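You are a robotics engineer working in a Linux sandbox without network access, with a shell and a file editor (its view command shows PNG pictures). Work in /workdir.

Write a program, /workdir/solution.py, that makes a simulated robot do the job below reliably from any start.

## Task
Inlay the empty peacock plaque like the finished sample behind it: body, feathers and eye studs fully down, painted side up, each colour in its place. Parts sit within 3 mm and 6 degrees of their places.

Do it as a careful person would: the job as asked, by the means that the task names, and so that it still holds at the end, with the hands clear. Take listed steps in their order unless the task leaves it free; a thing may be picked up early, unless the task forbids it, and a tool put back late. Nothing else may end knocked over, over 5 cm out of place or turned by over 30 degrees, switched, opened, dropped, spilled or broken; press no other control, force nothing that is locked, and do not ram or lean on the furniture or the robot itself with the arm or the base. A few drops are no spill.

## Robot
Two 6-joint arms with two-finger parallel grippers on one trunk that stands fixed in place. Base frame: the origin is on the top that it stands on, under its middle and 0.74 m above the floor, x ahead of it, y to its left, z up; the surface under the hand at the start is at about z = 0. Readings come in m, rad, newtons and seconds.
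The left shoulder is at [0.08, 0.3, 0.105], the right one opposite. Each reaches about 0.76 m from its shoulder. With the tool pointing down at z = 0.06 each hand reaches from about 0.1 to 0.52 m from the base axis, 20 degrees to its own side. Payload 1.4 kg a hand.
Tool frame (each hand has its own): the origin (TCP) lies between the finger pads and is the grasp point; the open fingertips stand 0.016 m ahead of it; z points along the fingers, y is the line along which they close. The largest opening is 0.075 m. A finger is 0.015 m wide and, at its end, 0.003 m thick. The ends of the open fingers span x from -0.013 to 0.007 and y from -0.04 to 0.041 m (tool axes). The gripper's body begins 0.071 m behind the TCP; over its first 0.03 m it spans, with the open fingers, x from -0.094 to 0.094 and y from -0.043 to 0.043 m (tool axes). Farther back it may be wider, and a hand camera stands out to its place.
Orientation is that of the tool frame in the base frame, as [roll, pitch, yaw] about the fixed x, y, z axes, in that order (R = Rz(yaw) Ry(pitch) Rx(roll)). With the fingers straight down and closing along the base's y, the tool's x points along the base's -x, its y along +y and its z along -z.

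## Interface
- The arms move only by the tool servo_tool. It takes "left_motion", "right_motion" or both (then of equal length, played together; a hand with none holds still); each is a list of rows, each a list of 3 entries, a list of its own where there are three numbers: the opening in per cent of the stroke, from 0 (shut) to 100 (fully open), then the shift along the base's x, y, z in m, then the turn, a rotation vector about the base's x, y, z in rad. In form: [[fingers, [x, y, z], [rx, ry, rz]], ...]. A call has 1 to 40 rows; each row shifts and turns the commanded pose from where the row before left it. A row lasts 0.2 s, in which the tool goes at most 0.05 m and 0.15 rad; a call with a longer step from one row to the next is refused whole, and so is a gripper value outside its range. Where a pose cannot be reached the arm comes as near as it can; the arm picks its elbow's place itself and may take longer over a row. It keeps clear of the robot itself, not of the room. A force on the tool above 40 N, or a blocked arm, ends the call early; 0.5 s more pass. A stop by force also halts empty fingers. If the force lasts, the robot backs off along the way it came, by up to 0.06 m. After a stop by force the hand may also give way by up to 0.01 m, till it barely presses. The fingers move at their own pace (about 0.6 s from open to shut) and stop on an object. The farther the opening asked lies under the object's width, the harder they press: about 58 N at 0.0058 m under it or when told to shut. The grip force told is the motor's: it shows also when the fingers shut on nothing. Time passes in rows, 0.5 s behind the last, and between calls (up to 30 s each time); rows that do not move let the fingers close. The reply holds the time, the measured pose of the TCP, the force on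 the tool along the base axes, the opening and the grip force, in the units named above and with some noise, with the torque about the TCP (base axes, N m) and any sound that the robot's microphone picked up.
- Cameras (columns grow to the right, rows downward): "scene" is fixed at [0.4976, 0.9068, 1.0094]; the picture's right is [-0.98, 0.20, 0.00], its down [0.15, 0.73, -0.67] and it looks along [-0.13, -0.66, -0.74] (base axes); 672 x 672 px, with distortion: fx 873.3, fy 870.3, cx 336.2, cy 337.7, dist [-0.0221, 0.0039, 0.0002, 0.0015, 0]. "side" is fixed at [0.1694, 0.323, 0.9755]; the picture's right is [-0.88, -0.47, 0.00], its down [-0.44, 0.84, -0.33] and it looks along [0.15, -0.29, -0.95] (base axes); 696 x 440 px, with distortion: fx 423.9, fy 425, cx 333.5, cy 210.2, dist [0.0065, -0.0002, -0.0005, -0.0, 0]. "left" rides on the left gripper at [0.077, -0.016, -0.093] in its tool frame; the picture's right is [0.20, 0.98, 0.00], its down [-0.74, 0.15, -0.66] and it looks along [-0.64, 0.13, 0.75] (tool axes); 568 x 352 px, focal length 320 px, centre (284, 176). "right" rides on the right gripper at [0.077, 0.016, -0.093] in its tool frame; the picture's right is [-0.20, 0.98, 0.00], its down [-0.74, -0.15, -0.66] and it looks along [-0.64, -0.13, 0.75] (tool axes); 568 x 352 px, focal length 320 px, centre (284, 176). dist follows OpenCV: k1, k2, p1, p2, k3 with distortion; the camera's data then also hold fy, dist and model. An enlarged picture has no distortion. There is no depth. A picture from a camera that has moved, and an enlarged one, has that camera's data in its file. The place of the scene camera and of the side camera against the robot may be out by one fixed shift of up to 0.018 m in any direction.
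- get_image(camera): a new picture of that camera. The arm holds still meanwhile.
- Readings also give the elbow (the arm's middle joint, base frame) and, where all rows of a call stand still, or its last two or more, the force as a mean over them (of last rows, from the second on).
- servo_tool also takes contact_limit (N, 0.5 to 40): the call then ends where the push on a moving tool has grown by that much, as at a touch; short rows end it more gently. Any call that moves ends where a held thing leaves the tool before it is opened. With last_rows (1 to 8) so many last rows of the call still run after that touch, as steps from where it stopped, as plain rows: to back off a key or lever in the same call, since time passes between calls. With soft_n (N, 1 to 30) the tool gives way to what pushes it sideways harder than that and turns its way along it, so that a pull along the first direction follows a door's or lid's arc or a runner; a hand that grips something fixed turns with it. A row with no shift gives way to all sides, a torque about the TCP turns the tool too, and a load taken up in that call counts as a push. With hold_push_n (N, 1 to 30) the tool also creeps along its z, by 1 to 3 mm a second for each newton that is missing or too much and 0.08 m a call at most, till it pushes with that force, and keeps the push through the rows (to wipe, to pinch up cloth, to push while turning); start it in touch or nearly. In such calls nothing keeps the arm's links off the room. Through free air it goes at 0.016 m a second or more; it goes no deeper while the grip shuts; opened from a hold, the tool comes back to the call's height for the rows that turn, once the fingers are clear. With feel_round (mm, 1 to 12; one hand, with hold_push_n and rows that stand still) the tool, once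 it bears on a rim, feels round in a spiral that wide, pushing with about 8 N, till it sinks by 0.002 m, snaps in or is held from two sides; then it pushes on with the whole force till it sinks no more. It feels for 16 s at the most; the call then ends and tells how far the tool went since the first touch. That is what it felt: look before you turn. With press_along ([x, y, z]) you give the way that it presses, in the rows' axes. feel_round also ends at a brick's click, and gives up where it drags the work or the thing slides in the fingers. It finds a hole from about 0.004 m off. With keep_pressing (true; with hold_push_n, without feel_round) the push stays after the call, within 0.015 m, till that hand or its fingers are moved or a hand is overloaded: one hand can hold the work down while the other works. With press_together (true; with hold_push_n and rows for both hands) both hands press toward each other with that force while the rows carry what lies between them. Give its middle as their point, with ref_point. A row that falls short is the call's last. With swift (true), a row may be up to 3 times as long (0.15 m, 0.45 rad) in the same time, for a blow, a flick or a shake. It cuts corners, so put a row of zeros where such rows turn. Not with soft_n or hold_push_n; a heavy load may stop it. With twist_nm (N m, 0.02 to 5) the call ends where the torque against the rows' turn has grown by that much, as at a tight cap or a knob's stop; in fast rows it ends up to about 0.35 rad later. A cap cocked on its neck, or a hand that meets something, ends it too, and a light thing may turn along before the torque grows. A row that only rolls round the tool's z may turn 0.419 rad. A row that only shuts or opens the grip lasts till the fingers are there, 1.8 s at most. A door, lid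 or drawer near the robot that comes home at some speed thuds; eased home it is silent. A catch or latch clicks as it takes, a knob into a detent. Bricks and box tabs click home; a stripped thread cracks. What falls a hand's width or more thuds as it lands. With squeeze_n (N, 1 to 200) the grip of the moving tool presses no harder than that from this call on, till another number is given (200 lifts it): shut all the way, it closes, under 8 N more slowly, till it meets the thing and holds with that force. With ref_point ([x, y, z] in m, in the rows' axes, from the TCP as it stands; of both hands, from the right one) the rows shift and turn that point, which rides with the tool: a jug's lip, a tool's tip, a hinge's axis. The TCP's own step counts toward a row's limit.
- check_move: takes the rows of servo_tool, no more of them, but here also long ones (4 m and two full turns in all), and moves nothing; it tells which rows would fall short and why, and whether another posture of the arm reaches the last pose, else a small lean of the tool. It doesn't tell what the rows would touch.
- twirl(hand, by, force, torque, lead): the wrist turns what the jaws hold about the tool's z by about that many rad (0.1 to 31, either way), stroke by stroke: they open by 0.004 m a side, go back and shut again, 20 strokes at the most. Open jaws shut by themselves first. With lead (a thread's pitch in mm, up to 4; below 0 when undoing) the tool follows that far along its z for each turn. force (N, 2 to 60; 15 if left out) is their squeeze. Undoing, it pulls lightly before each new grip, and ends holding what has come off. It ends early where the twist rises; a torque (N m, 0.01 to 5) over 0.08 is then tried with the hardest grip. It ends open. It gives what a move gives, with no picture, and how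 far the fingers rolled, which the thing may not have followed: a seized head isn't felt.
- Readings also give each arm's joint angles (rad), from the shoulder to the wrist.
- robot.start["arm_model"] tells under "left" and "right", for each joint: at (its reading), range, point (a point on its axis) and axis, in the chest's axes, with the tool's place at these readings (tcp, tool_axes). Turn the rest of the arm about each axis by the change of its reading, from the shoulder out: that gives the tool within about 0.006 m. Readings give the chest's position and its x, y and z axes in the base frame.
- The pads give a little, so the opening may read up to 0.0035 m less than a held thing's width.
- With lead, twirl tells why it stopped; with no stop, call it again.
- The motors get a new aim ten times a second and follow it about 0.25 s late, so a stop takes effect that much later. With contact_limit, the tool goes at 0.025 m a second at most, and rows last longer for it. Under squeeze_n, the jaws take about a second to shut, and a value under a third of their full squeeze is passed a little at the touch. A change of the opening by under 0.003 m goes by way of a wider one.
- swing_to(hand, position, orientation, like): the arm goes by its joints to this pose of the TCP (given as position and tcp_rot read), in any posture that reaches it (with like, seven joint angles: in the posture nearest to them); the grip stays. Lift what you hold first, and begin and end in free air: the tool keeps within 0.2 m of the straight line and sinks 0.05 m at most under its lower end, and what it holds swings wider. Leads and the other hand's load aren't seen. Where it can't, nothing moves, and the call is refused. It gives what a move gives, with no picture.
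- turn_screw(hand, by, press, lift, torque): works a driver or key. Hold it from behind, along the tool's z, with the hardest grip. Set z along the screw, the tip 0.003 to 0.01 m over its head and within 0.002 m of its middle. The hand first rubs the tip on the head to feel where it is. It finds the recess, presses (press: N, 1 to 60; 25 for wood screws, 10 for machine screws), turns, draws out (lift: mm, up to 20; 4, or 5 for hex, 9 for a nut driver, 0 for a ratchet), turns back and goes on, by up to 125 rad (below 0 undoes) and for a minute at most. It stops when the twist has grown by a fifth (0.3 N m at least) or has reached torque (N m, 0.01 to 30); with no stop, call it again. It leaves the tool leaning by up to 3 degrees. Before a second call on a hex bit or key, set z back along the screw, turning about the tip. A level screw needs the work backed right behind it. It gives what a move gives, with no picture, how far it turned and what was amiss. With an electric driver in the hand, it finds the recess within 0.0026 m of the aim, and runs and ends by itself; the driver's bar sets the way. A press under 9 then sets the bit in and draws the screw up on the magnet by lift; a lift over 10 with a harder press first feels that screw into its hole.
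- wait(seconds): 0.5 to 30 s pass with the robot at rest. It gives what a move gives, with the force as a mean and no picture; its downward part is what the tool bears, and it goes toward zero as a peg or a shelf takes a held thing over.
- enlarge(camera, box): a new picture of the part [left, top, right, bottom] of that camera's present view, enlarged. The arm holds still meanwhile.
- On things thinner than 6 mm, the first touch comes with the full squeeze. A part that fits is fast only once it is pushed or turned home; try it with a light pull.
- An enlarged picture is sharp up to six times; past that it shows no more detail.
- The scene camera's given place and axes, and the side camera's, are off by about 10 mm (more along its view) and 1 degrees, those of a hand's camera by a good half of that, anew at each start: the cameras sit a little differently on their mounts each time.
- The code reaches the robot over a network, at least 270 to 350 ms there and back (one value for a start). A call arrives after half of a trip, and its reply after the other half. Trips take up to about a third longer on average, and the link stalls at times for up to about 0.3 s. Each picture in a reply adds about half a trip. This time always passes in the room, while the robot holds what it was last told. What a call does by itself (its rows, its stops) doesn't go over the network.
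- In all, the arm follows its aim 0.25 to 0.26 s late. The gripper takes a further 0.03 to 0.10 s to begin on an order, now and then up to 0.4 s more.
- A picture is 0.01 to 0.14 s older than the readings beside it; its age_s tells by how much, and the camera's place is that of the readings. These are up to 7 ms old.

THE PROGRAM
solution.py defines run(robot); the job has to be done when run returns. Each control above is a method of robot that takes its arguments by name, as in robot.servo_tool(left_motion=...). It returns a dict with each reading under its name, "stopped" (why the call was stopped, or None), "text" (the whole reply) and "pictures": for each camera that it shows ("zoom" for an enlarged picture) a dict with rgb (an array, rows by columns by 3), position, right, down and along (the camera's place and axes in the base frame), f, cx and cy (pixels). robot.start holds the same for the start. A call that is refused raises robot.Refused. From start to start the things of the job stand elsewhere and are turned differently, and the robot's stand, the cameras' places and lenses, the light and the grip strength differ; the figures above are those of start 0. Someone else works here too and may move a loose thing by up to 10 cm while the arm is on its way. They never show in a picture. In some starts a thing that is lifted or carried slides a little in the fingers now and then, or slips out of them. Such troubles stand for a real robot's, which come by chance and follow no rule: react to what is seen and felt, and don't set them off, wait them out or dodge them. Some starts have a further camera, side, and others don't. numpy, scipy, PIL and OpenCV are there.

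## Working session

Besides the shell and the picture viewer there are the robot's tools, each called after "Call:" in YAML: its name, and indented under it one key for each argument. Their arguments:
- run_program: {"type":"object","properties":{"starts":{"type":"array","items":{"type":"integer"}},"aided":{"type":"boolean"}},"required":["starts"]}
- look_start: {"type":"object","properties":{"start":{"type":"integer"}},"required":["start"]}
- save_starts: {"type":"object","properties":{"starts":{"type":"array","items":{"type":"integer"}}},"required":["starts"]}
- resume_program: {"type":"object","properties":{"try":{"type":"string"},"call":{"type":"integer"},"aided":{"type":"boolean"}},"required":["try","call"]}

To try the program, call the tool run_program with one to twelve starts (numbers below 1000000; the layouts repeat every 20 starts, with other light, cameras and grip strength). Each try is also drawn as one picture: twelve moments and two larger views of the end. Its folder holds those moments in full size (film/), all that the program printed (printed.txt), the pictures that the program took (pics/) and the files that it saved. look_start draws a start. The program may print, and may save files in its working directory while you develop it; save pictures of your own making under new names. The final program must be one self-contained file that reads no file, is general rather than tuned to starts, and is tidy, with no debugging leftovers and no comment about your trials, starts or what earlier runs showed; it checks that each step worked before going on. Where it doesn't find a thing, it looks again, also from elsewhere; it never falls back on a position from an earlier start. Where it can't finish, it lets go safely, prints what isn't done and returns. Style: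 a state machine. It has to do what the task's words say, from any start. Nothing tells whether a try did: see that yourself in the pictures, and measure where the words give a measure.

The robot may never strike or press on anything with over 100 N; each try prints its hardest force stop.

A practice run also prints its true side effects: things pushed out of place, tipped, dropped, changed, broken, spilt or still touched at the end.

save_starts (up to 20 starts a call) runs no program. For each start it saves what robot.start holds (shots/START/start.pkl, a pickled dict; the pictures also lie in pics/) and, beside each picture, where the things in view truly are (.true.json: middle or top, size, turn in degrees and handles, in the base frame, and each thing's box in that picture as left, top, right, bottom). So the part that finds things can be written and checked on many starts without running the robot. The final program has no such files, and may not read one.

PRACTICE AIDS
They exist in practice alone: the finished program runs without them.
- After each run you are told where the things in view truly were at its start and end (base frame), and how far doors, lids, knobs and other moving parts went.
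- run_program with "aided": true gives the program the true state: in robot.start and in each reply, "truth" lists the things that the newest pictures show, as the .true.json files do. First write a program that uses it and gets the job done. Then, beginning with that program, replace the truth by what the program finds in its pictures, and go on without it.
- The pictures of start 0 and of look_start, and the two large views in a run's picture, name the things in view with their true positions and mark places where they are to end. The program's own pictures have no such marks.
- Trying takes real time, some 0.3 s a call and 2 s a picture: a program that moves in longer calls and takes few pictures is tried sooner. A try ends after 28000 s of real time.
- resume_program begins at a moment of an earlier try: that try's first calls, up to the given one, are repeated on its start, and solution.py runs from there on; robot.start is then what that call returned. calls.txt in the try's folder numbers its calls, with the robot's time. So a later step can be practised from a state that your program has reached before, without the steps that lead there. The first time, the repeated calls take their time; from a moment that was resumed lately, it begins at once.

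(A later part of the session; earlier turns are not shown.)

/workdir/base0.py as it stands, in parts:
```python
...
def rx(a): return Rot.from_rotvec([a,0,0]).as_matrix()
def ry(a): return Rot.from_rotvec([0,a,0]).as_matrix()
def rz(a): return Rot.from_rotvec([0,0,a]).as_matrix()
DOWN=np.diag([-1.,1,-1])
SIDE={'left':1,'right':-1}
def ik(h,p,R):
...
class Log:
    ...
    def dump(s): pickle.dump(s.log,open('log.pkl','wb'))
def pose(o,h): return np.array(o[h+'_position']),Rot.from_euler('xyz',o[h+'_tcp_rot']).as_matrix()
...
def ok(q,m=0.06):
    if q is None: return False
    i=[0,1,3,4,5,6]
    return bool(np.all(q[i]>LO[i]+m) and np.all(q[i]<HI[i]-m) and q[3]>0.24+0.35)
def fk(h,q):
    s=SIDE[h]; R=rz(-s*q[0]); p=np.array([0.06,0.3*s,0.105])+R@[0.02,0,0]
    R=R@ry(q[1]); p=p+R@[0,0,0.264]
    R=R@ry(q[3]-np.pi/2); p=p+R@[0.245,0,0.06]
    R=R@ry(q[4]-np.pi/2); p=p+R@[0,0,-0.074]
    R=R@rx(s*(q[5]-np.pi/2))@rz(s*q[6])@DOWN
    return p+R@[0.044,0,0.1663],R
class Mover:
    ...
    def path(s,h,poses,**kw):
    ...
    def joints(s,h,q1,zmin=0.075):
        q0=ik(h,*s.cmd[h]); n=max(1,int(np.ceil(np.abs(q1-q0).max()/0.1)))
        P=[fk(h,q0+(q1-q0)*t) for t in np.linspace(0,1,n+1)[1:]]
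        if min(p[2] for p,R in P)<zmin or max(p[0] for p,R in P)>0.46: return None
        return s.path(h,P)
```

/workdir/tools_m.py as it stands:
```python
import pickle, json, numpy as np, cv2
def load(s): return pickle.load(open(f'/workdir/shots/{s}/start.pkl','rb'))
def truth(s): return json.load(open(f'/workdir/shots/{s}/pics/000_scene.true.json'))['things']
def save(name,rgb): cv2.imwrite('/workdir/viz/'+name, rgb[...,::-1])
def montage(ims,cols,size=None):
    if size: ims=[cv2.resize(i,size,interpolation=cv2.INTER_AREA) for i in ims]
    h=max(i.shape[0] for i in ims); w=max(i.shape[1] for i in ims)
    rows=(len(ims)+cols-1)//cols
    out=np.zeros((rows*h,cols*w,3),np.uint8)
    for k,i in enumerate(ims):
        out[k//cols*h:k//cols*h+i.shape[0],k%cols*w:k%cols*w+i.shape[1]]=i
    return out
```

View /workdir/viz/a.png

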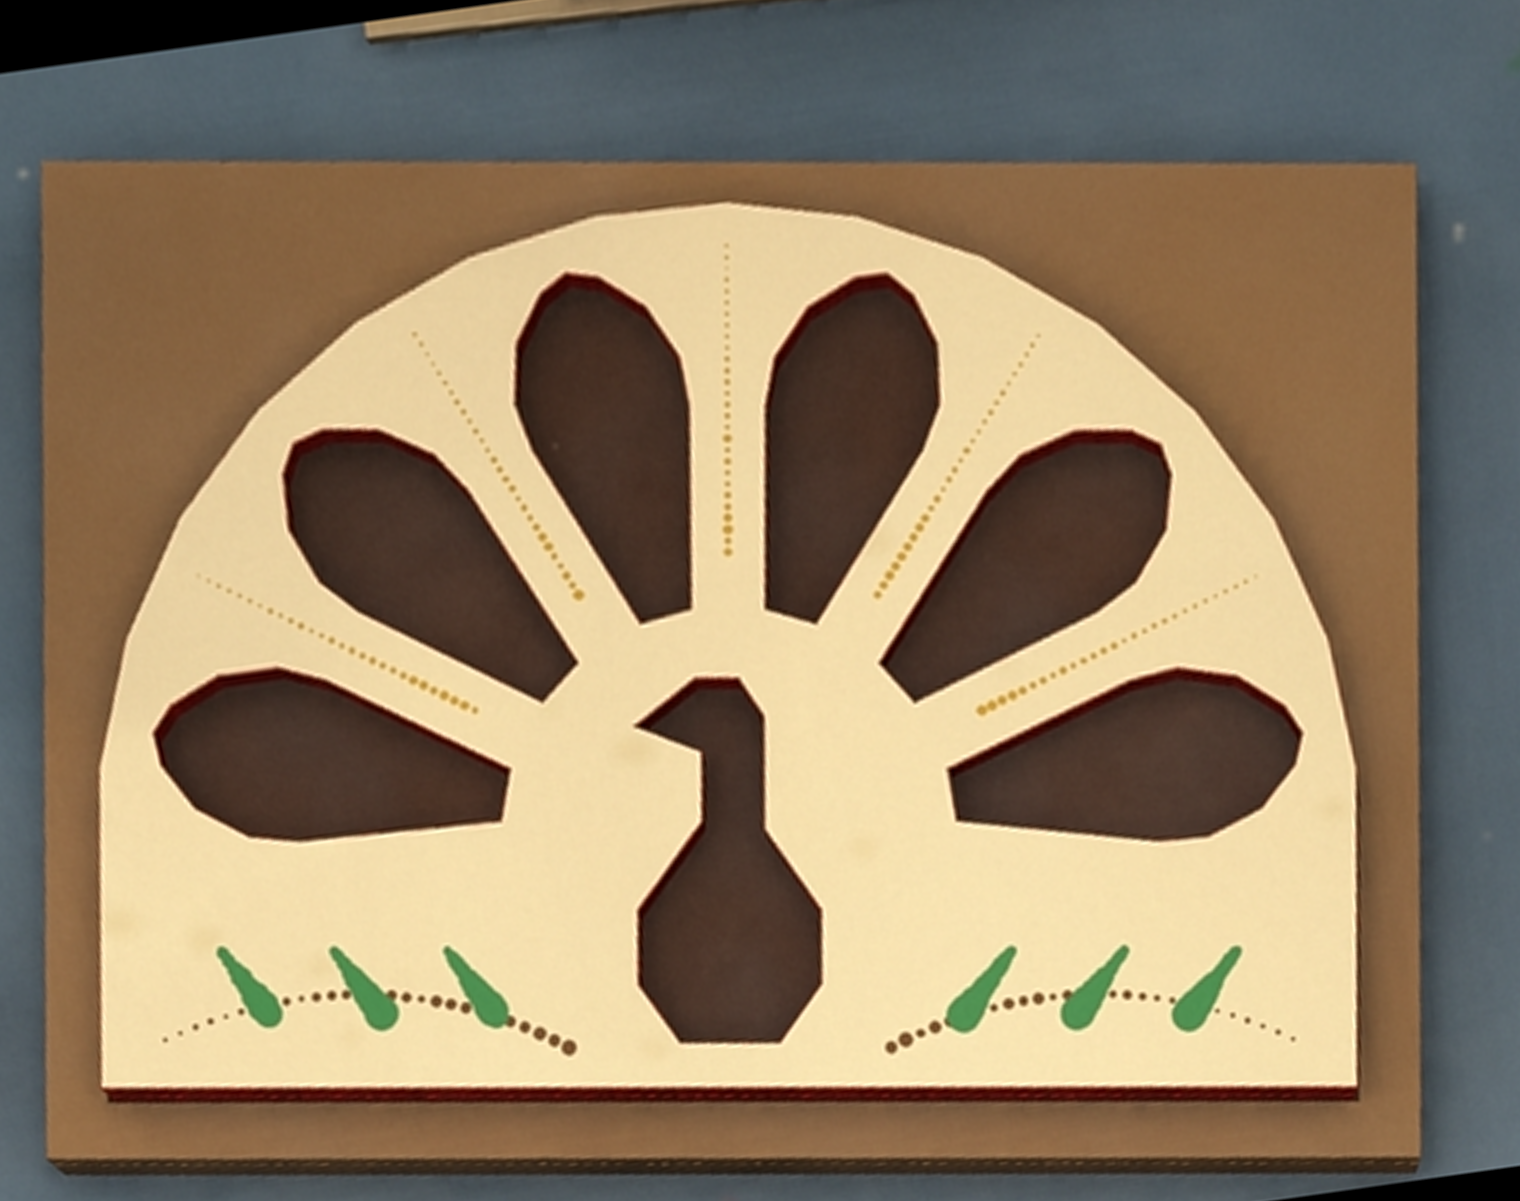

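View /workdir/viz/b.png

```text
The path /workdir/viz/b.png does not exist. Please provide a valid path.
```

```bash
cd /workdir; cat > vis0.py <<'E'
import numpy as np, cv2, math
from scipy.spatial.transform import Rotation as Rot
from scipy.ndimage import map_coordinates
from tools_m import *
np.set_printoptions(precision=2,suppress=True,linewidth=170)
def T_of(R,p):
    T=np.eye(4); T[:3,:3]=R; T[:3,3]=p; return T
def exp6(v): return T_of(Rot.from_rotvec(v[3:]).as_matrix(),v[:3])
def log6(T): return np.r_[T[:3,3],Rot.from_matrix(T[:3,:3]).as_rotvec()]
inv=np.linalg.inv
def app(T,P): return P@T[:3,:3].T+T[:3,3]
def flat(x,y,z,a): return T_of(Rot.from_rotvec([0,0,a]).as_matrix(),[x,y,z])
class Pic:
    def __init__(s,c):
        s.rgb=c['rgb']; s.f=c['f']; s.c=np.array([c['cx']-.5,c['cy']-.5])
        R=np.stack([c['right'],c['down'],c['along']],1); u,_,v=np.linalg.svd(R)
        s.T=T_of(u@v,c['position']); s.h,s.w=s.rgb.shape[:2]
    def px(s,P): return P[...,:2]/P[...,2:]*s.f+s.c
def plaque_polys(g):
    half=np.array(g['pocket']); loop=np.vstack([half,(half*[1,-1])[-2::-1]])
    out=[]
    a=np.radians(np.arange(-84,85,12)); r=g['r']
    out.append(np.vstack([r*np.c_[np.cos(a),np.sin(a)],[[-g['skirt'],r*np.sin(a[-1])],[-g['skirt'],-r*np.sin(a[-1])]]]))
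    for t in np.radians(g['ang']):
        out.append(loop@np.array([[np.cos(t),np.sin(t)],[-np.sin(t),np.cos(t)]]))
    out.append(np.array(g['body']))
    res=[]
    for i,p in enumerate(out):
        area=np.sum(p[:,0]*np.roll(p[:,1],-1)-p[:,1]*np.roll(p[:,0],-1))
        if (area>0)!=(i==0): p=p[::-1]
        res.append(p*1e-3)
    return res
G0=dict(r=157,skirt=63.2,ang=[80,48,16,-16,-48,-80],
  pocket=[[55.5,6.6],[105,20.7],[116.5,22],[131,17.5],[141.5,7.5],[145,0]],
  body=[[38,8.2],[38,-2.5],[28,-9.3],[0.5,-9.3],[-20,-23.5],[-38.5,-23.7],[-53.7,-13],[-53.7,12.3],[-39,23],[-20.5,23],[1.5,7],[19,7],[25.5,23.7]])
def samples(polys,step=0.003,counts=None):
    P=[];D=[];cn=[];k=0
    for p in polys:
        for a,b in zip(p,np.roll(p,-1,0)):
            L=np.linalg.norm(b-a); n=counts[k] if counts else max(1,int(L/step)); cn.append(n); k+=1
            t=(np.arange(n)+1)/(n+1); P.append(a+t[:,None]*(b-a)); D.append(np.tile((b-a)/L,(n,1)))
    P=np.vstack(P);D=np.vstack(D)
    return np.c_[P,np.zeros(len(P))],np.c_[D,np.zeros(len(P))],cn
def finger_mask(rgb):
    f=cv2.GaussianBlur(rgb,(0,0),1.5).astype('f4'); mx=f.max(2); mn=f.min(2)
    m=((mx-mn<0.22*mx+3)&(mx<130)).astype('u1')
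    m=cv2.morphologyEx(m,cv2.MORPH_OPEN,np.ones((3,3)))
    n,lab=cv2.connectedComponents(m); keep=np.unique(lab[-1]); keep=keep[keep>0]
    return cv2.dilate(np.isin(lab,keep).astype('u1'),np.ones((7,7)))>0
def cream(rgb):
    f=rgb.astype('f4'); r,g,b=f[...,0],f[...,1],f[...,2]
    return (g>0.74*r)&(g<1.02*r)&(b<0.92*g)&(b>0.55*g)&(g>110)
def coarse(pic,Tp,polys):
    res=0.002; n=200; m=cream(pic.rgb).astype('f4')*2-1; m[finger_mask(pic.rgb)]=0
    i,j=np.meshgrid(np.arange(n),np.arange(n),indexing='ij')
    P=np.stack([(j-n/2)*res+0.047,(i-n/2)*res,0*i],-1)
    C=app(inv(pic.T)@Tp,P); u=pic.px(C); u[C[...,2]<0.02]=-9
    top=cv2.remap(m,u[...,0].astype('f4'),u[...,1].astype('f4'),cv2.INTER_LINEAR)
    top=cv2.copyMakeBorder(top,25,25,25,25,cv2.BORDER_CONSTANT,value=0)
    best=(-1e9,)
    for a in np.radians(np.arange(-9,10,3)):
        F=flat(0,0,0,a); t=np.zeros((n,n),'u1')
        pp=[np.round((((p@F[:2,:2].T)-[0.047,0])/res+n/2)*16).astype('i4') for p in polys]
        cv2.fillPoly(t,pp,1,shift=4); near=cv2.dilate(t,np.ones((15,15)))
        sc=cv2.matchTemplate(top,(2.*t-near).astype('f4'),cv2.TM_CCORR)
        _,v,_,l=cv2.minMaxLoc(sc)
        if v>best[0]: best=(v,flat((l[0]-25)*res,(l[1]-25)*res,0,a))
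    return inv(pic.T)@Tp@best[1]
def measure(pic,img,bad,T,P,D,rng):
    C=app(T,P); u=pic.px(C); t=pic.px(app(T,P+D*1e-4))-u; t/=np.linalg.norm(t,axis=1)[:,None]
    nrm=np.c_[t[:,1],-t[:,0]]
    s=np.arange(-rng-1,rng+1.01,0.5); X=u[:,None]+s[None,:,None]*nrm[:,None]
    good=(C[:,2]>0.02)&(X[...,0].min(1)>1)&(X[...,1].min(1)>1)&(X[...,0].max(1)<pic.w-2)&(X[...,1].max(1)<pic.h-2)
    v=sum(map_coordinates(img,[X[...,1]+k*t[:,1:],X[...,0]+k*t[:,:1]],order=1) for k in(-1,0,1))/3
    g=v[:,2:]-v[:,:-2]; k=np.clip(g.argmax(1),1,g.shape[1]-2); i=np.arange(len(k))
    a,b,c=g[i,k-1],g[i,k],g[i,k+1]; d=s[k+1]+0.5*np.clip(0.5*(a-c)/np.minimum(a-2*b+c,-1e-6),-1,1)
    hit=u+d[:,None]*nrm; hi=np.clip(np.round(hit).astype(int),0,[pic.w-1,pic.h-1])
    good&=(b>12)&~bad[hi[:,1],hi[:,0]]
    return hit,nrm,good
def fit(pic,T,P,D,ranges=(14,10,6,4,3,2,2),hand=True):
    img=cv2.GaussianBlur(pic.rgb[...,1].astype('f4'),(0,0),0.7); bad=finger_mask(pic.rgb) if hand else np.zeros(img.shape,bool)
    for rng in ranges:
        hit,n,good=measure(pic,img,bad,T,P,D,rng); p=P[good];h=hit[good];nn=n[good]
        for it in range(4):
            C=app(T,p); r=((pic.px(C)-h)*nn).sum(1)
            g=np.c_[nn,-(nn*C[:,:2]).sum(1)/C[:,2]]*pic.f/C[:,2:]; J=np.c_[g,np.cross(C,g)]
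            w=1/(1+(r/(0.15*rng))**2)
            T=exp6(-np.linalg.solve(J.T@(J*w[:,None])+1e-3*np.eye(6),J.T@(w*r)))@T
    return T,(hit,n,good),r
def draw(pic,T,polys,im=None,col=(255,0,255)):
    im=pic.rgb.copy() if im is None else im
    for p in polys:
        p3=p if p.shape[1]==3 else np.c_[p,np.zeros(len(p))]
        C=app(T,p3)
        if C[:,2].min()>0.01: cv2.polylines(im,[np.round(pic.px(C)*16).astype('i4')],True,col,1,cv2.LINE_AA,4)
    return im
E
cat > fit1.py <<'E'
from vis0 import *
polys=plaque_polys(G0); P,D,cn=samples(polys)
out=[];ims=[]
for run,y in (('003_start3',0.08),('003_start5',0.13)):
    L=pickle.load(open('runs/%s/log.pkl'%run,'rb')); Tp=flat(0.364-0.047,y,0.028,0); last=None
    for n,k,o in L:
        if n=='servo_tool': last=o
        if n in('get_image','enlarge') and (k['camera']!='side' or n=='enlarge'):
            pic=Pic(list(o['pictures'].values())[0]); T=coarse(pic,Tp,polys)
            T,m,r=fit(pic,T,P,D,hand=k['camera']!='side'); e=log6(inv(pic.T)@Tp@inv(T))
            out.append(dict(run=run,cam=k['camera'],pic=pic,T=T,m=m,Tp=Tp,read={a:b for a,b in last.items() if a!='truth'},med=np.median(abs(r))))
            if len(out)%6==2: print(run,k['camera'],len(r),np.median(abs(r)).round(2),e[:3]*1e3,np.degrees(e[3:])); ims.append(draw(pic,T,polys))
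pickle.dump(out,open('fit1.pkl','wb')); print(np.array([o['med'] for o in out]))
save('b.png',montage(ims[:12],4,(426,264)))
E
python3 fit1.py
```

```text
003_start3 left 558 0.2 [ 0.87  6.62 -3.26] [0.74 0.19 2.97]
003_start3 left 525 0.26 [-5.36  6.37 -1.75] [-0.69  1.12  1.58]
003_start3 left 558 0.29 [  0.77 -14.22 -10.43] [-2.28 -2.97 -0.37]
003_start3 left 584 0.34 [  0.66 -12.92 -13.17] [-1.44 -2.69 -1.13]
003_start3 right 582 0.3 [  1.41 -16.51   5.28] [0.14 3.33 0.6 ]
003_start3 right 638 0.39 [-6.16 -1.38  0.59] [2.19 0.25 0.71]
003_start3 right 539 0.34 [-5.21  5.66 12.03] [ 0.88 -1.92 -1.69]
003_start3 right 638 0.43 [-10.     2.71  15.64] [ 0.1  -1.52 -3.2 ]
003_start5 left 618 0.19 [  0.68 -12.4   10.06] [-2.2  -2.38 -1.74]
003_start5 left 536 0.22 [ 7.78 -1.83  0.33] [ 2.39 -0.89 -2.84]
003_start5 left 463 0.3 [6.09 4.33 1.59] [ 3.24  0.83 -1.71]
003_start5 left 535 0.21 [0.48 3.47 7.51] [1.85 3.15 0.97]
003_start5 right 696 0.19 [-6.16 -9.48  6.68] [1.6  2.77 2.06]
003_start5 right 464 0.23 [-8.43  8.1   4.76] [ 2.68 -2.57  2.37]
003_start5 right 583 0.18 [ 4.44  9.55 15.27] [-1.15 -4.51  0.53]
[0.14 0.2  0.36 0.18 0.22 0.26 0.26 0.26 0.22 0.27 0.34 0.33 0.42 0.29 0.28 0.3  0.26 0.37 0.3  0.34 0.28 0.34 0.26 0.42 0.35 0.3  0.36 0.34 0.37 0.5  0.36 0.39 0.48
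 0.35 0.36 0.26 0.32 0.34 0.38 0.25 0.24 0.36 0.38 0.43 0.25 0.12 0.18 0.25 0.2  0.19 0.16 0.21 0.17 0.23 0.29 0.22 0.25 0.24 0.21 0.29 0.22 0.3  0.23 0.2  0.2  0.23
 0.42 0.21 0.24 0.29 0.3  0.32 0.19 0.19 0.23 0.22 0.26 0.24 0.21 0.23 0.29 0.26 0.2  0.17 0.25 0.18 0.25 0.22 0.23 0.23]
```

View /workdir/viz/b.png

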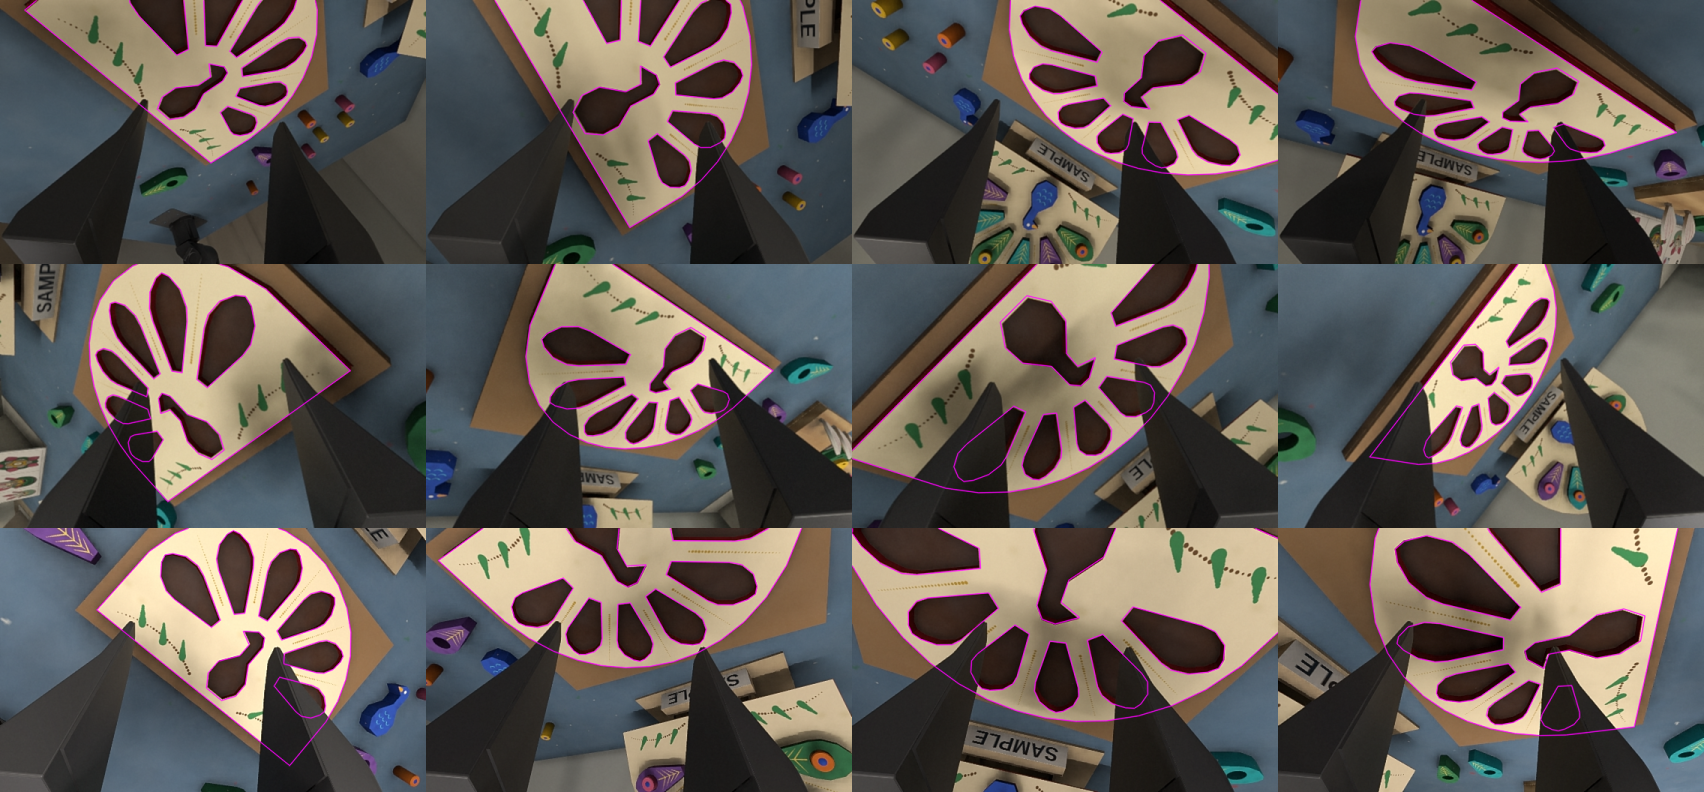

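```bash
cd /workdir; cat > ba1.py <<'E'
from vis0 import *
from scipy.optimize import least_squares
import scipy.sparse as sp
out=pickle.load(open('fit1.pkl','rb'))
def pack(g): return np.r_[g['skirt'],g['ang'],np.ravel(g['pocket'])[:-1],np.ravel(g['body'])]
def unpack(x):
    r=156/np.sin(np.radians(84))
    return dict(r=r,skirt=x[0],ang=x[1:7],pocket=np.r_[x[7:18],0].reshape(-1,2),body=x[18:44].reshape(-1,2))
G=G0; _,_,cn=samples(plaque_polys(G))
groups=sorted({(o['run'],o['cam']) for o in out}); intr=np.zeros((len(groups),3))
for rnd in range(2):
    P,D,_=samples(plaque_polys(G),counts=cn)
    for o in out: o['T'],o['m'],r=fit(o['pic'],o['T'],P,D,(3,2),o['cam']!='side')
    def res(x):
        P,_,_=samples(plaque_polys(unpack(x)),counts=cn); R=[]
        I=x[44:44+intr.size].reshape(-1,3)
        for i,o in enumerate(out):
            hit,n,good=o['m']; k=I[groups.index((o['run'],o['cam']))]; pic=o['pic']
            if o['cam']=='side': k=k*[0,0,1]
            C=app(exp6(x[44+intr.size+6*i:][:6]*1e-3)@o['T'],P[good]); xy=C[:,:2]/C[:,2:]
            u=xy*(1+k[0]/100+k[1]/100*(xy**2).sum(1,keepdims=True))*pic.f+pic.c
            R.append(((u-hit[good])*n[good]).sum(1)+k[2])
        return np.concatenate(R)
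    x=np.r_[pack(G),intr.ravel(),np.zeros(6*len(out))]; ng=44+intr.size
    own=np.concatenate([np.full(o['m'][2].sum(),i) for i,o in enumerate(out)])
    for it in range(4):
        r=res(x); cols=[]
        for j in range(ng):
            d=x.copy(); d[j]+=1e-3; cols.append((res(d)-r)/1e-3)
        blocks=[sp.csr_matrix(np.array(cols).T)]
        for j in range(6):
            d=x.copy(); d[ng+j::6]+=1e-3; blocks.append(sp.csr_matrix(((res(d)-r)/1e-3,(np.arange(len(r)),own)),shape=(len(r),len(out))))
        J=sp.hstack(blocks).tocsr(); w=1/(1+(r/0.3)**2); JW=J.multiply(w[:,None]).tocsr()
        dx=-np.linalg.solve((JW.T@J).toarray()+1e-6*np.eye(J.shape[1]),JW.T@r)
        x[:ng]+=dx[:ng]; x[ng:]+=dx[ng:].reshape(6,-1).T.ravel()
    G=unpack(x); intr=x[44:ng].reshape(-1,3); print(np.median(abs(res(x))))
    for i,o in enumerate(out): o['T']=exp6(x[ng+6*i:][:6]*1e-3)@o['T']
print({k:np.round(v,2).tolist() for k,v in G.items()}); print(groups,intr)
pickle.dump((G,out),open('ba1.pkl','wb'))
E
python3 ba1.py
```

```text
0.044208712889170276
0.046512178194330844
{'r': 156.86, 'skirt': 62.72, 'ang': [80.0, 48.0, 16.0, -16.01, -48.01, -80.01], 'pocket': [[56.08, 6.83], [105.07, 20.6], [117.46, 21.6], [131.87, 16.94], [142.2, 7.63], [145.46, 0.0]], 'body': [[39.13, 8.33], [39.13, -2.56], [29.4, -9.07], [1.37, -9.09], [-18.67, -23.1], [-37.4, -23.12], [-52.18, -12.56], [-52.15, 12.58], [-37.42, 23.11], [-18.66, 23.09], [3.4, 7.06], [20.33, 7.07], [26.78, 24.07]]}
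[('003_start3', 'left'), ('003_start3', 'right'), ('003_start3', 'side'), ('003_start5', 'left'), ('003_start5', 'right'), ('003_start5', 'side')] [[-0.17 -0.02 -0.42]
 [-0.3  -0.08 -0.53]
 [ 0.    0.   -0.27]
 [-0.09  0.02 -0.31]
 [-0.12  0.01 -0.28]
 [ 0.    0.   -0.16]]
```

```bash
cd /workdir; cat > err1.py <<'E'
from vis0 import *
import base0 as B
from scipy.optimize import least_squares
np.set_printoptions(precision=2,suppress=True,linewidth=170)
G,out=pickle.load(open('ba1.pkl','rb'))
J=[0,1,3,4,5,6]
def FK(h,q): p,R=B.fk(h,q); return T_of(R,p)
data={}
for o in out:
    h=o['cam']
    if h=='side': continue
    p,R=B.pose(o['read'],h); q=B.ik(h,p,R)
    data.setdefault((o['run'],h),[]).append(dict(q=q,Tt=T_of(R,p),Tc=o['pic'].T,true=o['Tp']@inv(o['T'])))
if __name__=='__main__':
  for (run,h),D in data.items():
    X=np.array([log6(inv(d['Tt'])@d['Tc']) for d in D]); X0=exp6(X.mean(0))
    print(run,h,'mount',X.mean(0)[:3]*1e3,X.std(0)*1e3)
    def res(x,show=False):
        R=[]
        for d in D:
            q=d['q'].copy(); q[J]+=x[:6]
            T=FK(h,q)@exp6(x[6:12])@X0
            e=log6(inv(T)@d['true']); R.append(e*[1e3,1e3,1e3,200,200,200])
        return np.r_[np.ravel(R),x[:6]/0.03*.5,x[6:9]/.005*.5,x[9:]/.01*.5]
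    s=least_squares(res,np.zeros(12)); r=s.fun[:-12].reshape(-1,6)
    print(' dq',np.degrees(s.x[:6]),'cam',s.x[6:9]*1e3,np.degrees(s.x[9:]),'rms mm',r[:,:3].std(0),'deg',np.degrees(r[:,3:].std(0)/200))
    if run=='003_start3' and h=='left':
      for d in D:
        T=d['true']@inv(X0); e=T@inv(d['Tt']); q=B.ik(h,T[:3,3],T[:3,:3])
        print(d['q'][J],'dq',np.degrees(q-d['q'])[J],'dp',(T[:3,3]-d['Tt'][:3,3])*1e3,'dr',np.degrees(log6(e)[3:]))
E
python3 err1.py
```

```text
003_start3 left mount [ 77.29 -15.98 -93.16] [0.56 0.66 0.32 1.07 1.67 1.77]
 dq [ 1.85 -1.16  2.38 -3.54  1.57 -0.12] cam [ 5.   -2.78 -7.45] [ 0.66 -0.5   0.04] rms mm [1.74 3.05 1.63] deg [0.46 0.44 0.35]
[ 0.47 -0.27  1.97  1.1   1.4  -1.73] dq [ 0.14 -1.95  0.91 -0.98  0.68 -1.57] dp [0.4  1.05 5.94] dr [ 0.01 -2.56 -1.35]
[ 0.65  0.45  1.39  1.31  1.5  -1.71] dq [ 0.39 -1.72  2.28 -2.6   0.7  -1.14] dp [ 1.52 -2.07  1.63] dr [-0.71 -2.13 -1.51]
[ 0.48 -0.53  2.04  1.2   1.45 -1.67] dq [ 0.59 -2.26  0.58 -0.53  0.74 -1.45] dp [-1.65  0.49  6.64] dr [ 0.04 -2.7  -1.57]
[ 0.91 -0.1   1.94  1.03  1.72 -1.48] dq [ 1.08 -1.45  0.76 -1.    0.78 -0.66] dp [-1.86 -3.39  5.12] dr [-0.69 -1.7  -1.49]
[ 0.95 -0.11  1.83  1.32  2.09 -1.12] dq [ 1.88 -1.5   0.42 -0.01  0.65  0.63] dp [-5.62 -3.62  5.12] dr [-0.82 -1.29 -1.26]
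[ 0.91 -0.56  2.18  0.97  1.94 -1.07] dq [ 2.8  -2.3   0.63  0.12  1.72  0.37] dp [-6.6  -2.2   6.34] dr [-0.6  -2.03 -1.59]
[ 1.03  0.11  1.75  1.25  2.04 -1.06] dq [ 1.61 -1.44  0.97 -0.88  0.56  0.29] dp [-5.31 -4.43  3.41] dr [-1.01 -1.21 -1.33]
[ 1.01  0.39  1.37  1.36  2.02 -1.06] dq [ 1.48 -1.57  1.71 -1.69  0.54 -0.13] dp [-5.78 -5.6   2.7 ] dr [-0.99 -1.24 -1.58]
[ 1.09 -0.58  2.25  0.95  1.97 -0.98] dq [ 3.13 -1.96  0.55  0.11  2.02  0.87] dp [-6.41 -2.33  5.63] dr [-0.9  -1.92 -1.41]
[ 0.17 -0.08  1.81  1.31  1.15 -0.88] dq [-0.14 -3.38  3.12 -2.15 -0.07 -1.85] dp [-3.93  1.91 -0.65] dr [-0.43 -3.15 -1.54]
[ 0.79 -0.08  1.77  1.24  1.8   0.26] dq [ 3.18 -2.76  2.64 -2.15  1.42  1.31] dp [-9.08 -6.51  0.26] dr [-1.15 -2.56 -1.61]
[0.42 0.24 1.73 1.07 1.18 0.36] dq [ 1.94 -4.    4.42 -4.34  1.15  0.43] dp [-7.99 -4.95 -0.15] dr [-0.63 -3.87 -1.39]
[0.78 0.02 1.7  1.04 1.61 1.09] dq [ 3.52 -2.02  2.11 -2.91  2.67  1.38] dp [ -9.08 -10.96   2.55] dr [-0.78 -3.38 -1.19]
[0.49 0.29 1.25 1.39 1.32 1.12] dq [ 2.77 -3.04  3.21 -3.87  2.02  0.91] dp [ -7.32 -10.46   2.82] dr [-0.17 -3.9  -1.43]
[ 0.53 -0.29  2.19  0.61  1.3   1.24] dq [ 3.69 -3.19  1.94 -2.55  3.66  1.27] dp [-7.98 -7.96  6.01] dr [-0.08 -4.09 -0.46]
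[ 0.36 -0.12  2.03  0.9   1.05  1.26] dq [ 3.   -3.55  2.09 -3.14  2.45  1.43] dp [-7.3  -8.02  4.68] dr [ 0.22 -4.31 -0.93]
[0.66 0.   1.82 0.85 1.55 1.3 ] dq [ 3.29 -2.13  1.87 -2.75  2.97  1.  ] dp [ -7.52 -10.59   4.96] dr [-0.27 -3.68 -0.98]
[0.46 0.52 1.33 1.28 1.37 1.33] dq [ 2.35 -2.67  3.29 -4.12  1.6   0.69] dp [ -5.01 -11.07   1.15] dr [-0.19 -3.72 -1.61]
[0.98 0.26 1.56 1.26 1.91 1.37] dq [ 3.38 -0.65  1.33 -2.15  1.69  1.74] dp [-10.29 -13.12  -1.47] dr [-0.91 -2.43 -1.62]
[0.15 0.21 1.93 1.07 1.02 1.45] dq [ 1.85 -3.19  2.31 -3.41  1.15  0.79] dp [-3.28 -6.72  3.05] dr [ 0.51 -4.02 -1.2 ]
[ 0.82 -0.06  2.06  0.73  1.84  1.5 ] dq [ 3.67 -1.08  1.1  -2.06  3.02  1.33] dp [ -7.41 -11.99   3.92] dr [-0.39 -3.25 -1.23]
[0.61 0.42 1.42 1.27 1.7  1.64] dq [ 2.68 -1.56  2.02 -3.05  1.78  0.76] dp [ -4.38 -13.     1.08] dr [-0.19 -3.2  -1.81]
003_start3 right mount [ 77.6   15.9  -93.12] [0.5  0.58 0.41 1.52 1.87 1.45]
 dq [-1.77  0.69 -0.13  2.24 -1.94 -1.75] cam [-1.32  0.92  6.11] [ 0.36 -0.26 -0.2 ] rms mm [1.64 1.57 1.1 ] deg [0.28 0.2  0.19]
003_start5 left mount [ 77.48 -15.73 -93.08] [0.73 0.54 0.34 1.36 1.23 1.47]
 dq [-2.09  1.05 -1.45  2.71 -2.89 -0.57] cam [0.81 3.39 7.91] [-0.09  0.1   0.03] rms mm [1.65 1.32 0.96] deg [0.33 0.28 0.17]
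003_start5 right mount [ 77.4   16.12 -93.24] [0.68 0.71 0.44 1.7  1.69 1.53]
 dq [-1.84  1.25 -1.33  3.93 -1.07 -0.34] cam [-7.87 -6.2   7.77] [ 0.19 -0.62  0.03] rms mm [2.07 2.19 1.36] deg [0.35 0.3  0.18]
```

```bash
cd /workdir; cat > err2.py <<'E'
from err1 import *
import sys
def frames(h,q):
    s=B.SIDE[h]; R=B.rz(-s*q[0]); o=np.array([0.06,0.3*s,0.105]); pts=[o]; ax=[np.array([0,0,-s*1.])]
    p=o+R@[0.02,0,0]; pts.append(p); ax.append(R[:,1])
    R=R@B.ry(q[1]); p=p+R@[0,0,0.264]; pts.append(p); ax.append(R[:,1])
    R=R@B.ry(q[3]-np.pi/2); p=p+R@[0.245,0,0.06]; pts.append(p); ax.append(R[:,1])
    R=R@B.ry(q[4]-np.pi/2); p=p+R@[0,0,-0.074]; pts.append(p); ax.append(s*R[:,0])
    R=R@B.rx(s*(q[5]-np.pi/2)); pts.append(p); ax.append(s*R[:,2]); R=R@B.rz(s*q[6])@B.DOWN
    return np.array(pts),np.array(ax),p+R@[0.01,0,0.07]
def grav(h,q):
    pts,ax,cg=frames(h,q); M=[(1,1.4,(pts[1]+pts[2])/2),(2,1.0,(pts[2]+pts[3])/2),(3,.45,(pts[3]+pts[4])/2),(4,.35,pts[4]),(5,.7,cg)]
    return np.array([sum(np.cross(c-pts[j],[0,0,-9.81*m])@ax[j] for k,m,c in M if k>=j) for j in range(6)])
allX={h:exp6(np.mean([log6(inv(d['Tt'])@d['Tc']) for (r,hh),D in data.items() if hh==h for d in D],0)) for h in B.SIDE}
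for (run,h),D in data.items():
    prev=None
    for d in D:
        T=d['Tc']@inv(allX[h]); d['q']=B.ik(h,T[:3,3],T[:3,:3]); d['g']=grav(h,d['q'])
        d['dir']=np.sign(d['q']-prev)[J] if prev is not None else np.zeros(6); prev=d['q']
    m=np.mean([d['q'][J] for d in D],0); 
    for d in D: d['dq']=d['q'][J]-m
feats={'const':[], 'gain':[lambda d:d['dq']], 'grav':[lambda d:d['g']/3], 'dir':[lambda d:d['dir']],'gsign':[lambda d:np.tanh(d['g']*10)],
 'grav+dir':[lambda d:d['g']/3,lambda d:d['dir']],'gain+dir':[lambda d:d['dq'],lambda d:d['dir']],'gain+grav':[lambda d:d['dq'],lambda d:d['g']/3],'all':[lambda d:d['dq'],lambda d:d['g']/3,lambda d:d['dir']]}
if __name__=='__main__':
 for name,F in feats.items():
  print(name)
  for (run,h),D in data.items():
    X0=allX[h]
    def res(x):
        R=[]
        for d in D:
            q=d['q'].copy(); q[J]+=x[:6]+sum(f(d)*x[18+6*i:24+6*i] for i,f in enumerate(F))
            T=exp6(x[12:18]*[1,1,1,0,0,0])@FK(h,q)@exp6(x[6:12])@X0
            e=log6(inv(T)@d['true']); R.append(e*[1e3,1e3,1e3,200,200,200])
        return np.r_[np.ravel(R),x[:6]/0.03*.3,x[6:9]/.005*.3,x[9:12]/.01*.3,x[12:18]/.001*.3,x[18:]/0.03*.3]
    s=least_squares(res,np.zeros(18+6*len(F))); r=s.fun[:6*len(D)].reshape(-1,6)
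    print('  rms',r[:,:3].std().round(2),np.degrees(r[:,3:].std()/200).round(2),'dq',np.degrees(s.x[:6]).round(1),*np.degrees(s.x[18:]).reshape(-1,6).round(1), s.x[6:9]*1e3)
E
python3 err2.py
```

```text
const
  rms 0.6 0.12 dq [ 0.2  0.1  0.1 -2.6  1.  -1.5] [ 5.55 -2.4  -1.3 ]
  rms 0.83 0.13 dq [-0.8 -0.1  0.7  2.2 -1.6 -1. ] [-0.92  1.1   4.58]
  rms 0.53 0.15 dq [-1.   0.4 -0.9  2.9 -2.8  0.3] [0.5  3.68 4.68]
  rms 0.65 0.12 dq [-0.4  0.2  0.4  3.5 -0.6  0.8] [-7.32 -5.73  5.38]
gain
  rms 0.56 0.12 dq [ 0.2 -0.2  0.3 -2.6  1.  -1.5] [-0.   0.  -0.4 -0.6  0.1 -0. ] [ 5.52 -2.61 -2.09]
  rms 0.8 0.12 dq [-0.8 -0.3  0.6  2.5 -1.6 -1. ] [ 0.2  0.2 -0.  -0.3 -0.3 -0.1] [-0.78  1.11  5.48]
  rms 0.49 0.13 dq [-1.   0.4 -1.1  3.1 -2.7  0.3] [-0.3  0.  -0.  -0.5 -0.3  0.1] [0.45 3.65 4.72]
  rms 0.58 0.09 dq [-0.4  0.2  0.2  3.7 -0.6  0.8] [-0.   0.5  0.4  0.1 -0.4 -0.1] [-7.18 -5.72  6.02]
grav
  rms 0.56 0.12 dq [ 0.2 -0.1 -0.8 -2.7  1.  -1.5] [-0.   0.1  0.6 -0.  -0.6  0.1] [ 5.43 -2.43 -1.06]
  rms 0.79 0.12 dq [-0.8 -0.3 -1.2  2.3 -1.6 -1. ] [0.  0.1 0.9 0.7 2.2 3. ] [-0.75  1.24  5.69]
  rms 0.49 0.12 dq [-1.   0.1 -0.9  2.7 -2.7  0.3] [-0.   0.1  0.1  1.5  2.  -0.9] [0.56 3.57 5.17]
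  rms 0.58 0.09 dq [-0.4 -0.4 -0.3  3.4 -0.6  0.8] [-0.   0.1  0.4  1.2  2.8  2.9] [-7.04 -5.68  6.  ]
dir
  rms 0.48 0.11 dq [ 0.2  0.1 -0.  -2.6  1.  -1.3] [-0.1 -0.  -0.  -0.1  0.1 -0.2] [ 5.54 -2.42 -1.84]
  rms 0.69 0.12 dq [-0.8 -0.   0.5  2.3 -1.6 -0.7] [-0.1 -0.  -0.  -0.  -0.1 -0.3] [-0.65  1.1   2.83]
  rms 0.45 0.1 dq [-1.   0.5 -0.8  2.8 -2.8  0.7] [-0.1 -0.   0.  -0.1 -0.  -0.4] [0.7  3.66 4.23]
  rms 0.52 0.09 dq [-0.4  0.3  0.2  3.5 -0.6  1. ] [-0.1  0.   0.  -0.  -0.1 -0.2] [-7.22 -5.6   3.87]
gsign
  rms 0.58 0.12 dq [ 0.2  0.   0.  -2.7  1.  -1.5] [ 0.   0.   0.   0.1 -0.1  0.1] [ 5.48 -2.41 -1.19]
  rms 0.83 0.12 dq [-0.8 -0.1  0.3  1.8 -1.6 -1. ] [-0.  -0.1  0.3  0.5  0.1  0.3] [-0.73  1.1   4.98]
  rms 0.51 0.12 dq [-1.   0.2 -0.4  2.7 -2.7  0.3] [ 0.   0.2 -0.4  0.2  0.1 -0. ] [0.61 3.6  4.98]
  rms 0.64 0.09 dq [-0.4  0.1  0.2  3.  -0.6  0.8] [0.  0.1 0.2 0.5 0.2 0.3] [-7.08 -5.73  5.73]
grav+dir
  rms 0.44 0.1 dq [ 0.2 -0.1 -1.2 -2.7  1.  -1.3] [ 0.   0.1  0.8 -0.4 -0.1 -0.8] [-0.1 -0.1 -0.  -0.1  0.  -0.1] [ 5.45 -2.46 -1.54]
  rms 0.63 0.12 dq [-0.8 -0.1 -1.6  2.3 -1.6 -0.7] [0.  0.  1.1 0.5 2.4 1.4] [-0.1 -0.  -0.1 -0.  -0.  -0.4] [-0.44  1.24  3.95]
  rms 0.4 0.08 dq [-1.   0.1 -0.7  2.5 -2.7  0.6] [ 0.   0.1  0.1  1.2  2.  -0.9] [-0.1 -0.  -0.  -0.   0.  -0.3] [0.82 3.52 4.36]
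  rms 0.48 0.06 dq [-0.4 -0.2 -0.9  3.4 -0.6  0.9] [0.  0.1 0.6 0.9 2.6 1. ] [-0.1 -0.  -0.   0.  -0.  -0.1] [-6.98 -5.6   4.57]
gain+dir
  rms 0.45 0.1 dq [ 0.2 -0.2  0.3 -2.6  1.  -1.4] [ 0.3  0.1 -0.4 -0.6  0.1 -0. ] [-0.1 -0.  -0.  -0.   0.  -0. ] [ 5.57 -2.6  -1.92]
  rms 0.62 0.11 dq [-0.9 -0.3  0.7  2.4 -1.6 -1.1] [ 0.6  0.2  0.  -0.3 -0.3 -0.1] [-0.2 -0.  -0.  -0.  -0.   0. ] [-0.53  1.03  4.86]
  rms 0.4 0.1 dq [-1.   0.4 -0.8  2.8 -2.7  0.6] [-0.   0.2  0.  -0.3 -0.4 -0. ] [-0.1 -0.   0.  -0.   0.  -0.4] [0.85 3.57 4.57]
  rms 0.45 0.06 dq [-0.4  0.2  0.2  3.7 -0.6  0.8] [ 0.4  0.5  0.5  0.2 -0.3 -0. ] [-0.1 -0.  -0.  -0.  -0.   0. ] [-7.23 -5.64  5.67]
gain+grav
  rms 0.54 0.12 dq [ 0.2 -1.5  0.4 -2.6  1.1 -1.5] [-0.  -1.9 -0.4 -0.6  0.2 -0. ] [ 0.   0.8 -0.1 -0.2  0.5 -1.7] [ 5.51 -2.61 -2.32]
  rms 0.76 0.12 dq [-0.8  2.4 -2.7  2.2 -1.6 -1. ] [ 0.2  2.7 -0.   0.2  0.  -0.1] [ 0.  -1.   1.8  0.9  2.3 -0.1] [-0.73  1.25  6.53]
  rms 0.48 0.11 dq [-1.   0.3 -1.5  2.7 -2.7  0.3] [-0.3  0.2 -0.1  0.  -0.   0.1] [-0.   0.   0.4  1.3  1.7 -1.6] [0.37 3.62 4.68]
  rms 0.55 0.09 dq [-0.4  1.4  0.1  3.4 -0.6  0.8] [-0.   1.4  0.5  0.5 -0.1 -0. ] [-0.  -0.4  0.   1.5  1.7  1.2] [-7.08 -5.62  6.39]
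all
  rms 0.41 0.1 dq [ 0.2 -1.4  0.  -2.6  1.  -1.4] [ 0.3 -1.5 -0.3 -0.5  0.2 -0. ] [ 0.   0.7  0.1 -0.2  1.3 -0.4] [-0.1 -0.1 -0.  -0.   0.  -0.1] [ 5.59 -2.59 -1.97]
  rms 0.57 0.11 dq [-0.9  2.7 -3.   2.2 -1.6 -1. ] [ 0.6  3.   0.   0.2  0.  -0.1] [ 0.  -1.1  2.   0.8  1.9  0.9] [-0.2 -0.  -0.1 -0.  -0.  -0. ] [-0.49  1.18  5.94]
  rms 0.4 0.09 dq [-1.   0.4 -0.9  2.5 -2.7  0.6] [ 0.   0.5 -0.   0.1 -0.3  0. ] [-0.  -0.1  0.2  1.3  0.2 -0.7] [-0.1 -0.  -0.  -0.   0.  -0.3] [0.73 3.52 4.45]
  rms 0.42 0.06 dq [-0.4  1.4 -0.5  3.4 -0.6  0.8] [ 0.4  1.5  0.5  0.5 -0.1 -0. ] [ 0.  -0.4  0.3  1.4  1.8  1.2] [-0.1 -0.  -0.  -0.  -0.   0. ] [-7.14 -5.54  6.05]
```

```bash
cd /workdir; cat > fr1.py <<'E'
from err2 import *
for run in ('003_start3','003_start5'):
  L=pickle.load(open('runs/%s/log.pkl'%run,'rb'))
  cmd={h:list(B.pose(L[0][2],h)) for h in B.SIDE}; rec={h:[] for h in B.SIDE}
  for i,(n,k,o) in enumerate(L):
    if n=='servo_tool':
        h=list(k)[0].split('_')[0]; q0=B.ik(h,*cmd[h])
        for g,dp,dr in k[h+'_motion']: cmd[h]=[cmd[h][0]+dp,Rot.from_rotvec(dr).as_matrix()@cmd[h][1]]
        q1=B.ik(h,*cmd[h])
        if i+1<len(L) and L[i+1][0]=='get_image' and L[i+1][1]['camera']==h:
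            T=Pic(L[i+1][2]['pictures'][h]).T@inv(allX[h]); q=B.ik(h,T[:3,3],T[:3,:3])
            rec[h].append(np.r_[(q1-q0)[J],np.degrees(q-q1)[J],np.degrees(q-B.ik(h,*B.pose(o,h)))[J]])
  for h in rec:
    r=np.array(rec[h]); print(run,h)
    for j in range(6):
        up=r[r[:,j]>0.03,6+j]; dn=r[r[:,j]<-0.03,6+j]
        print('  j',j,'up %.2f +- %.2f  down %.2f +- %.2f   late move %.2f'%(up.mean(),up.std(),dn.mean() if len(dn) else 0,dn.std() if len(dn) else 0,np.mean(r[:,12+j]*np.sign(r[:,j]))))
E
python3 fr1.py
```

```text
003_start3 left
  j 0 up -0.29 +- 0.13  down -0.01 +- 0.26   late move -0.00
  j 1 up -0.25 +- 0.22  down 0.39 +- 0.16   late move 0.05
  j 2 up -0.44 +- 0.22  down 0.16 +- 0.25   late move 0.13
  j 3 up -0.05 +- 0.16  down 0.29 +- 0.24   late move 0.02
  j 4 up -0.38 +- 0.10  down 0.18 +- 0.28   late move -0.00
  j 5 up -0.34 +- 0.21  down 0.30 +- 0.00   late move -0.09
003_start3 right
  j 0 up -0.26 +- 0.13  down 0.17 +- 0.16   late move 0.04
  j 1 up -0.44 +- 0.24  down 0.35 +- 0.10   late move -0.02
  j 2 up -0.08 +- 0.18  down 0.62 +- 0.47   late move -0.04
  j 3 up -0.44 +- 0.35  down 0.09 +- 0.28   late move 0.03
  j 4 up -0.43 +- 0.12  down 0.18 +- 0.13   late move -0.01
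  j 5 up -0.20 +- 0.17  down 0.38 +- 0.00   late move -0.00
003_start5 left
  j 0 up -0.25 +- 0.11  down -0.06 +- 0.19   late move 0.01
  j 1 up -0.39 +- 0.19  down 0.23 +- 0.19   late move 0.02
  j 2 up -0.09 +- 0.35  down 0.45 +- 0.36   late move 0.05
  j 3 up -0.41 +- 0.29  down 0.17 +- 0.23   late move 0.04
  j 4 up -0.27 +- 0.12  down 0.30 +- 0.15   late move 0.01
  j 5 up -0.31 +- 0.18  down 0.17 +- 0.00   late move -0.16
003_start5 right
  j 0 up -0.03 +- 0.13  down 0.16 +- 0.12   late move 0.07
  j 1 up -0.55 +- 0.44  down 0.08 +- 0.20   late move 0.03
  j 2 up 0.29 +- 0.48  down 0.77 +- 0.68   late move 0.01
  j 3 up -0.55 +- 0.39  down 0.01 +- 0.40   late move 0.06
  j 4 up -0.22 +- 0.12  down 0.27 +- 0.15   late move 0.04
  j 5 up -0.28 +- 0.17  down 0.32 +- 0.00   late move 0.00
```

```bash
cd /workdir; sed -i 's/^        print(h,o\[.t.\],cur\[0\].*$/        pass/' base0.py; cp base0.py solution.py; cat >> solution.py <<'E'
def run(robot):
    L=Log(robot); M=Mover(L)
    rng=np.random.default_rng(1)
    park={h:np.array([0,-0.2,0,1.5,1.3,np.pi/2,0]) for h in SIDE}
    for h in SIDE: M.joints(h,park[h])
    def views(h,c,n,dist,zmin):
        s=SIDE[h]; qs=[]; c=np.array(c)
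        while len(qs)<n:
            yaw=rng.uniform(-3,3); R=Rot.from_rotvec(np.r_[rng.normal(0,.3,2),0]).as_matrix()@rz(yaw)@DOWN
            a=R@[-0.5,0.13*s,0.86]; a/=np.linalg.norm(a); C=c-a*dist; p=C-R@[0.077,-0.016*s,-0.093]
            q=ik(h,p,R)
            if ok(q,0.1) and zmin<p[2] and p[0]<0.44 and C[2]>0.1 and R[2,2]<-0.75: qs.append(q)
        return sorted(qs,key=lambda q:q[6])
    def hold(h,n=3): return L('servo_tool',**{h+'_motion':[[M.g[h],[0,0,0],[0,0,0]]]*n})
    for h in SIDE:
        for q in views(h,[0.364,0.13,0.028],4,0.25,0.1):
            if M.joints(h,q) is not None: hold(h); L('get_image',camera=h)
        p=np.array([0.29,0.13,0.085]) if h=='left' else np.array([0.29,0.03,0.085])
        R=rz(-1.2*SIDE[h])@ry(-0.1)@DOWN
        q=ik(h,p,R); M.joints(h,q)
        for g in (100,70,55,27,0):
            M.g[h]=g; hold(h,5); L('get_image',camera=h); L('enlarge',camera=h,box=[142,70,426,246])
        M.g[h]=100; hold(h,5)
        L('wait',seconds=0.5)
        for sg in [1]*12+[-1]*16+[1]*12:
            q=q+sg*np.radians(0.1)*np.array([1,1,0,-1,1,1,1]); M.path(h,[fk(h,q)]*3)
        L('wait',seconds=2)
        if h=='right':
            for cam in ('side','scene'):
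                c=L.log[0][2]['pictures'][cam]; d=p+[0,0,0.1]-c['position']; u=np.array([d@c['right'],d@c['down']])/(d@c['along'])*c['f']+[c['cx'],c['cy']]
                L('enlarge',camera=cam,box=[int(max(0,u[0]-130)),int(max(0,u[1]-110)),int(u[0]+130),int(u[1]+110)])
            M.path(h,[(p+[0,-0.1,0.04],R)])
            for c in ([0.419,-0.12,0.015],[0.326,-0.137,0.015],[0.365,-0.246,0.02]):
                for q in views(h,c,6,0.19,0.07):
                    if M.joints(h,q,0.065) is not None: hold(h); L('enlarge',camera=h,box=[142,30,426,206])
        M.joints(h,np.r_[q[0],park[h][1:]]); M.joints(h,park[h])
    h='left'; res=[]
    for r in (0.16,0.14,0.12,0.10,0.085,0.07):
      for yaw in (0,0.8,1.57,2.0):
        for tilt in (0,0.25,0.5):
            p=np.array([0.06+r,0.3,0.028]); R=ry(tilt)@rz(yaw)@DOWN; q=ik(h,p,R)
            if q is None: continue
            q0=ik(h,*M.cmd[h]); cur=M.cmd[h]; rr=[]
            for pp,RR in [(np.array([0.3,0.3,0.1]),R),(p+[0,0,0.03],R),(p,R)]:
                rr.append([100,(pp-cur[0]).tolist(),Rot.from_matrix(RR@cur[1].T).as_rotvec().tolist()]); cur=(pp,RR)
            o=L('check_move',left_motion=rr); res.append((r,yaw,tilt,q,o['text']))
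    pickle.dump(res,open('chk.pkl','wb'))
    L.dump()
E
```

```text
(no output)
```

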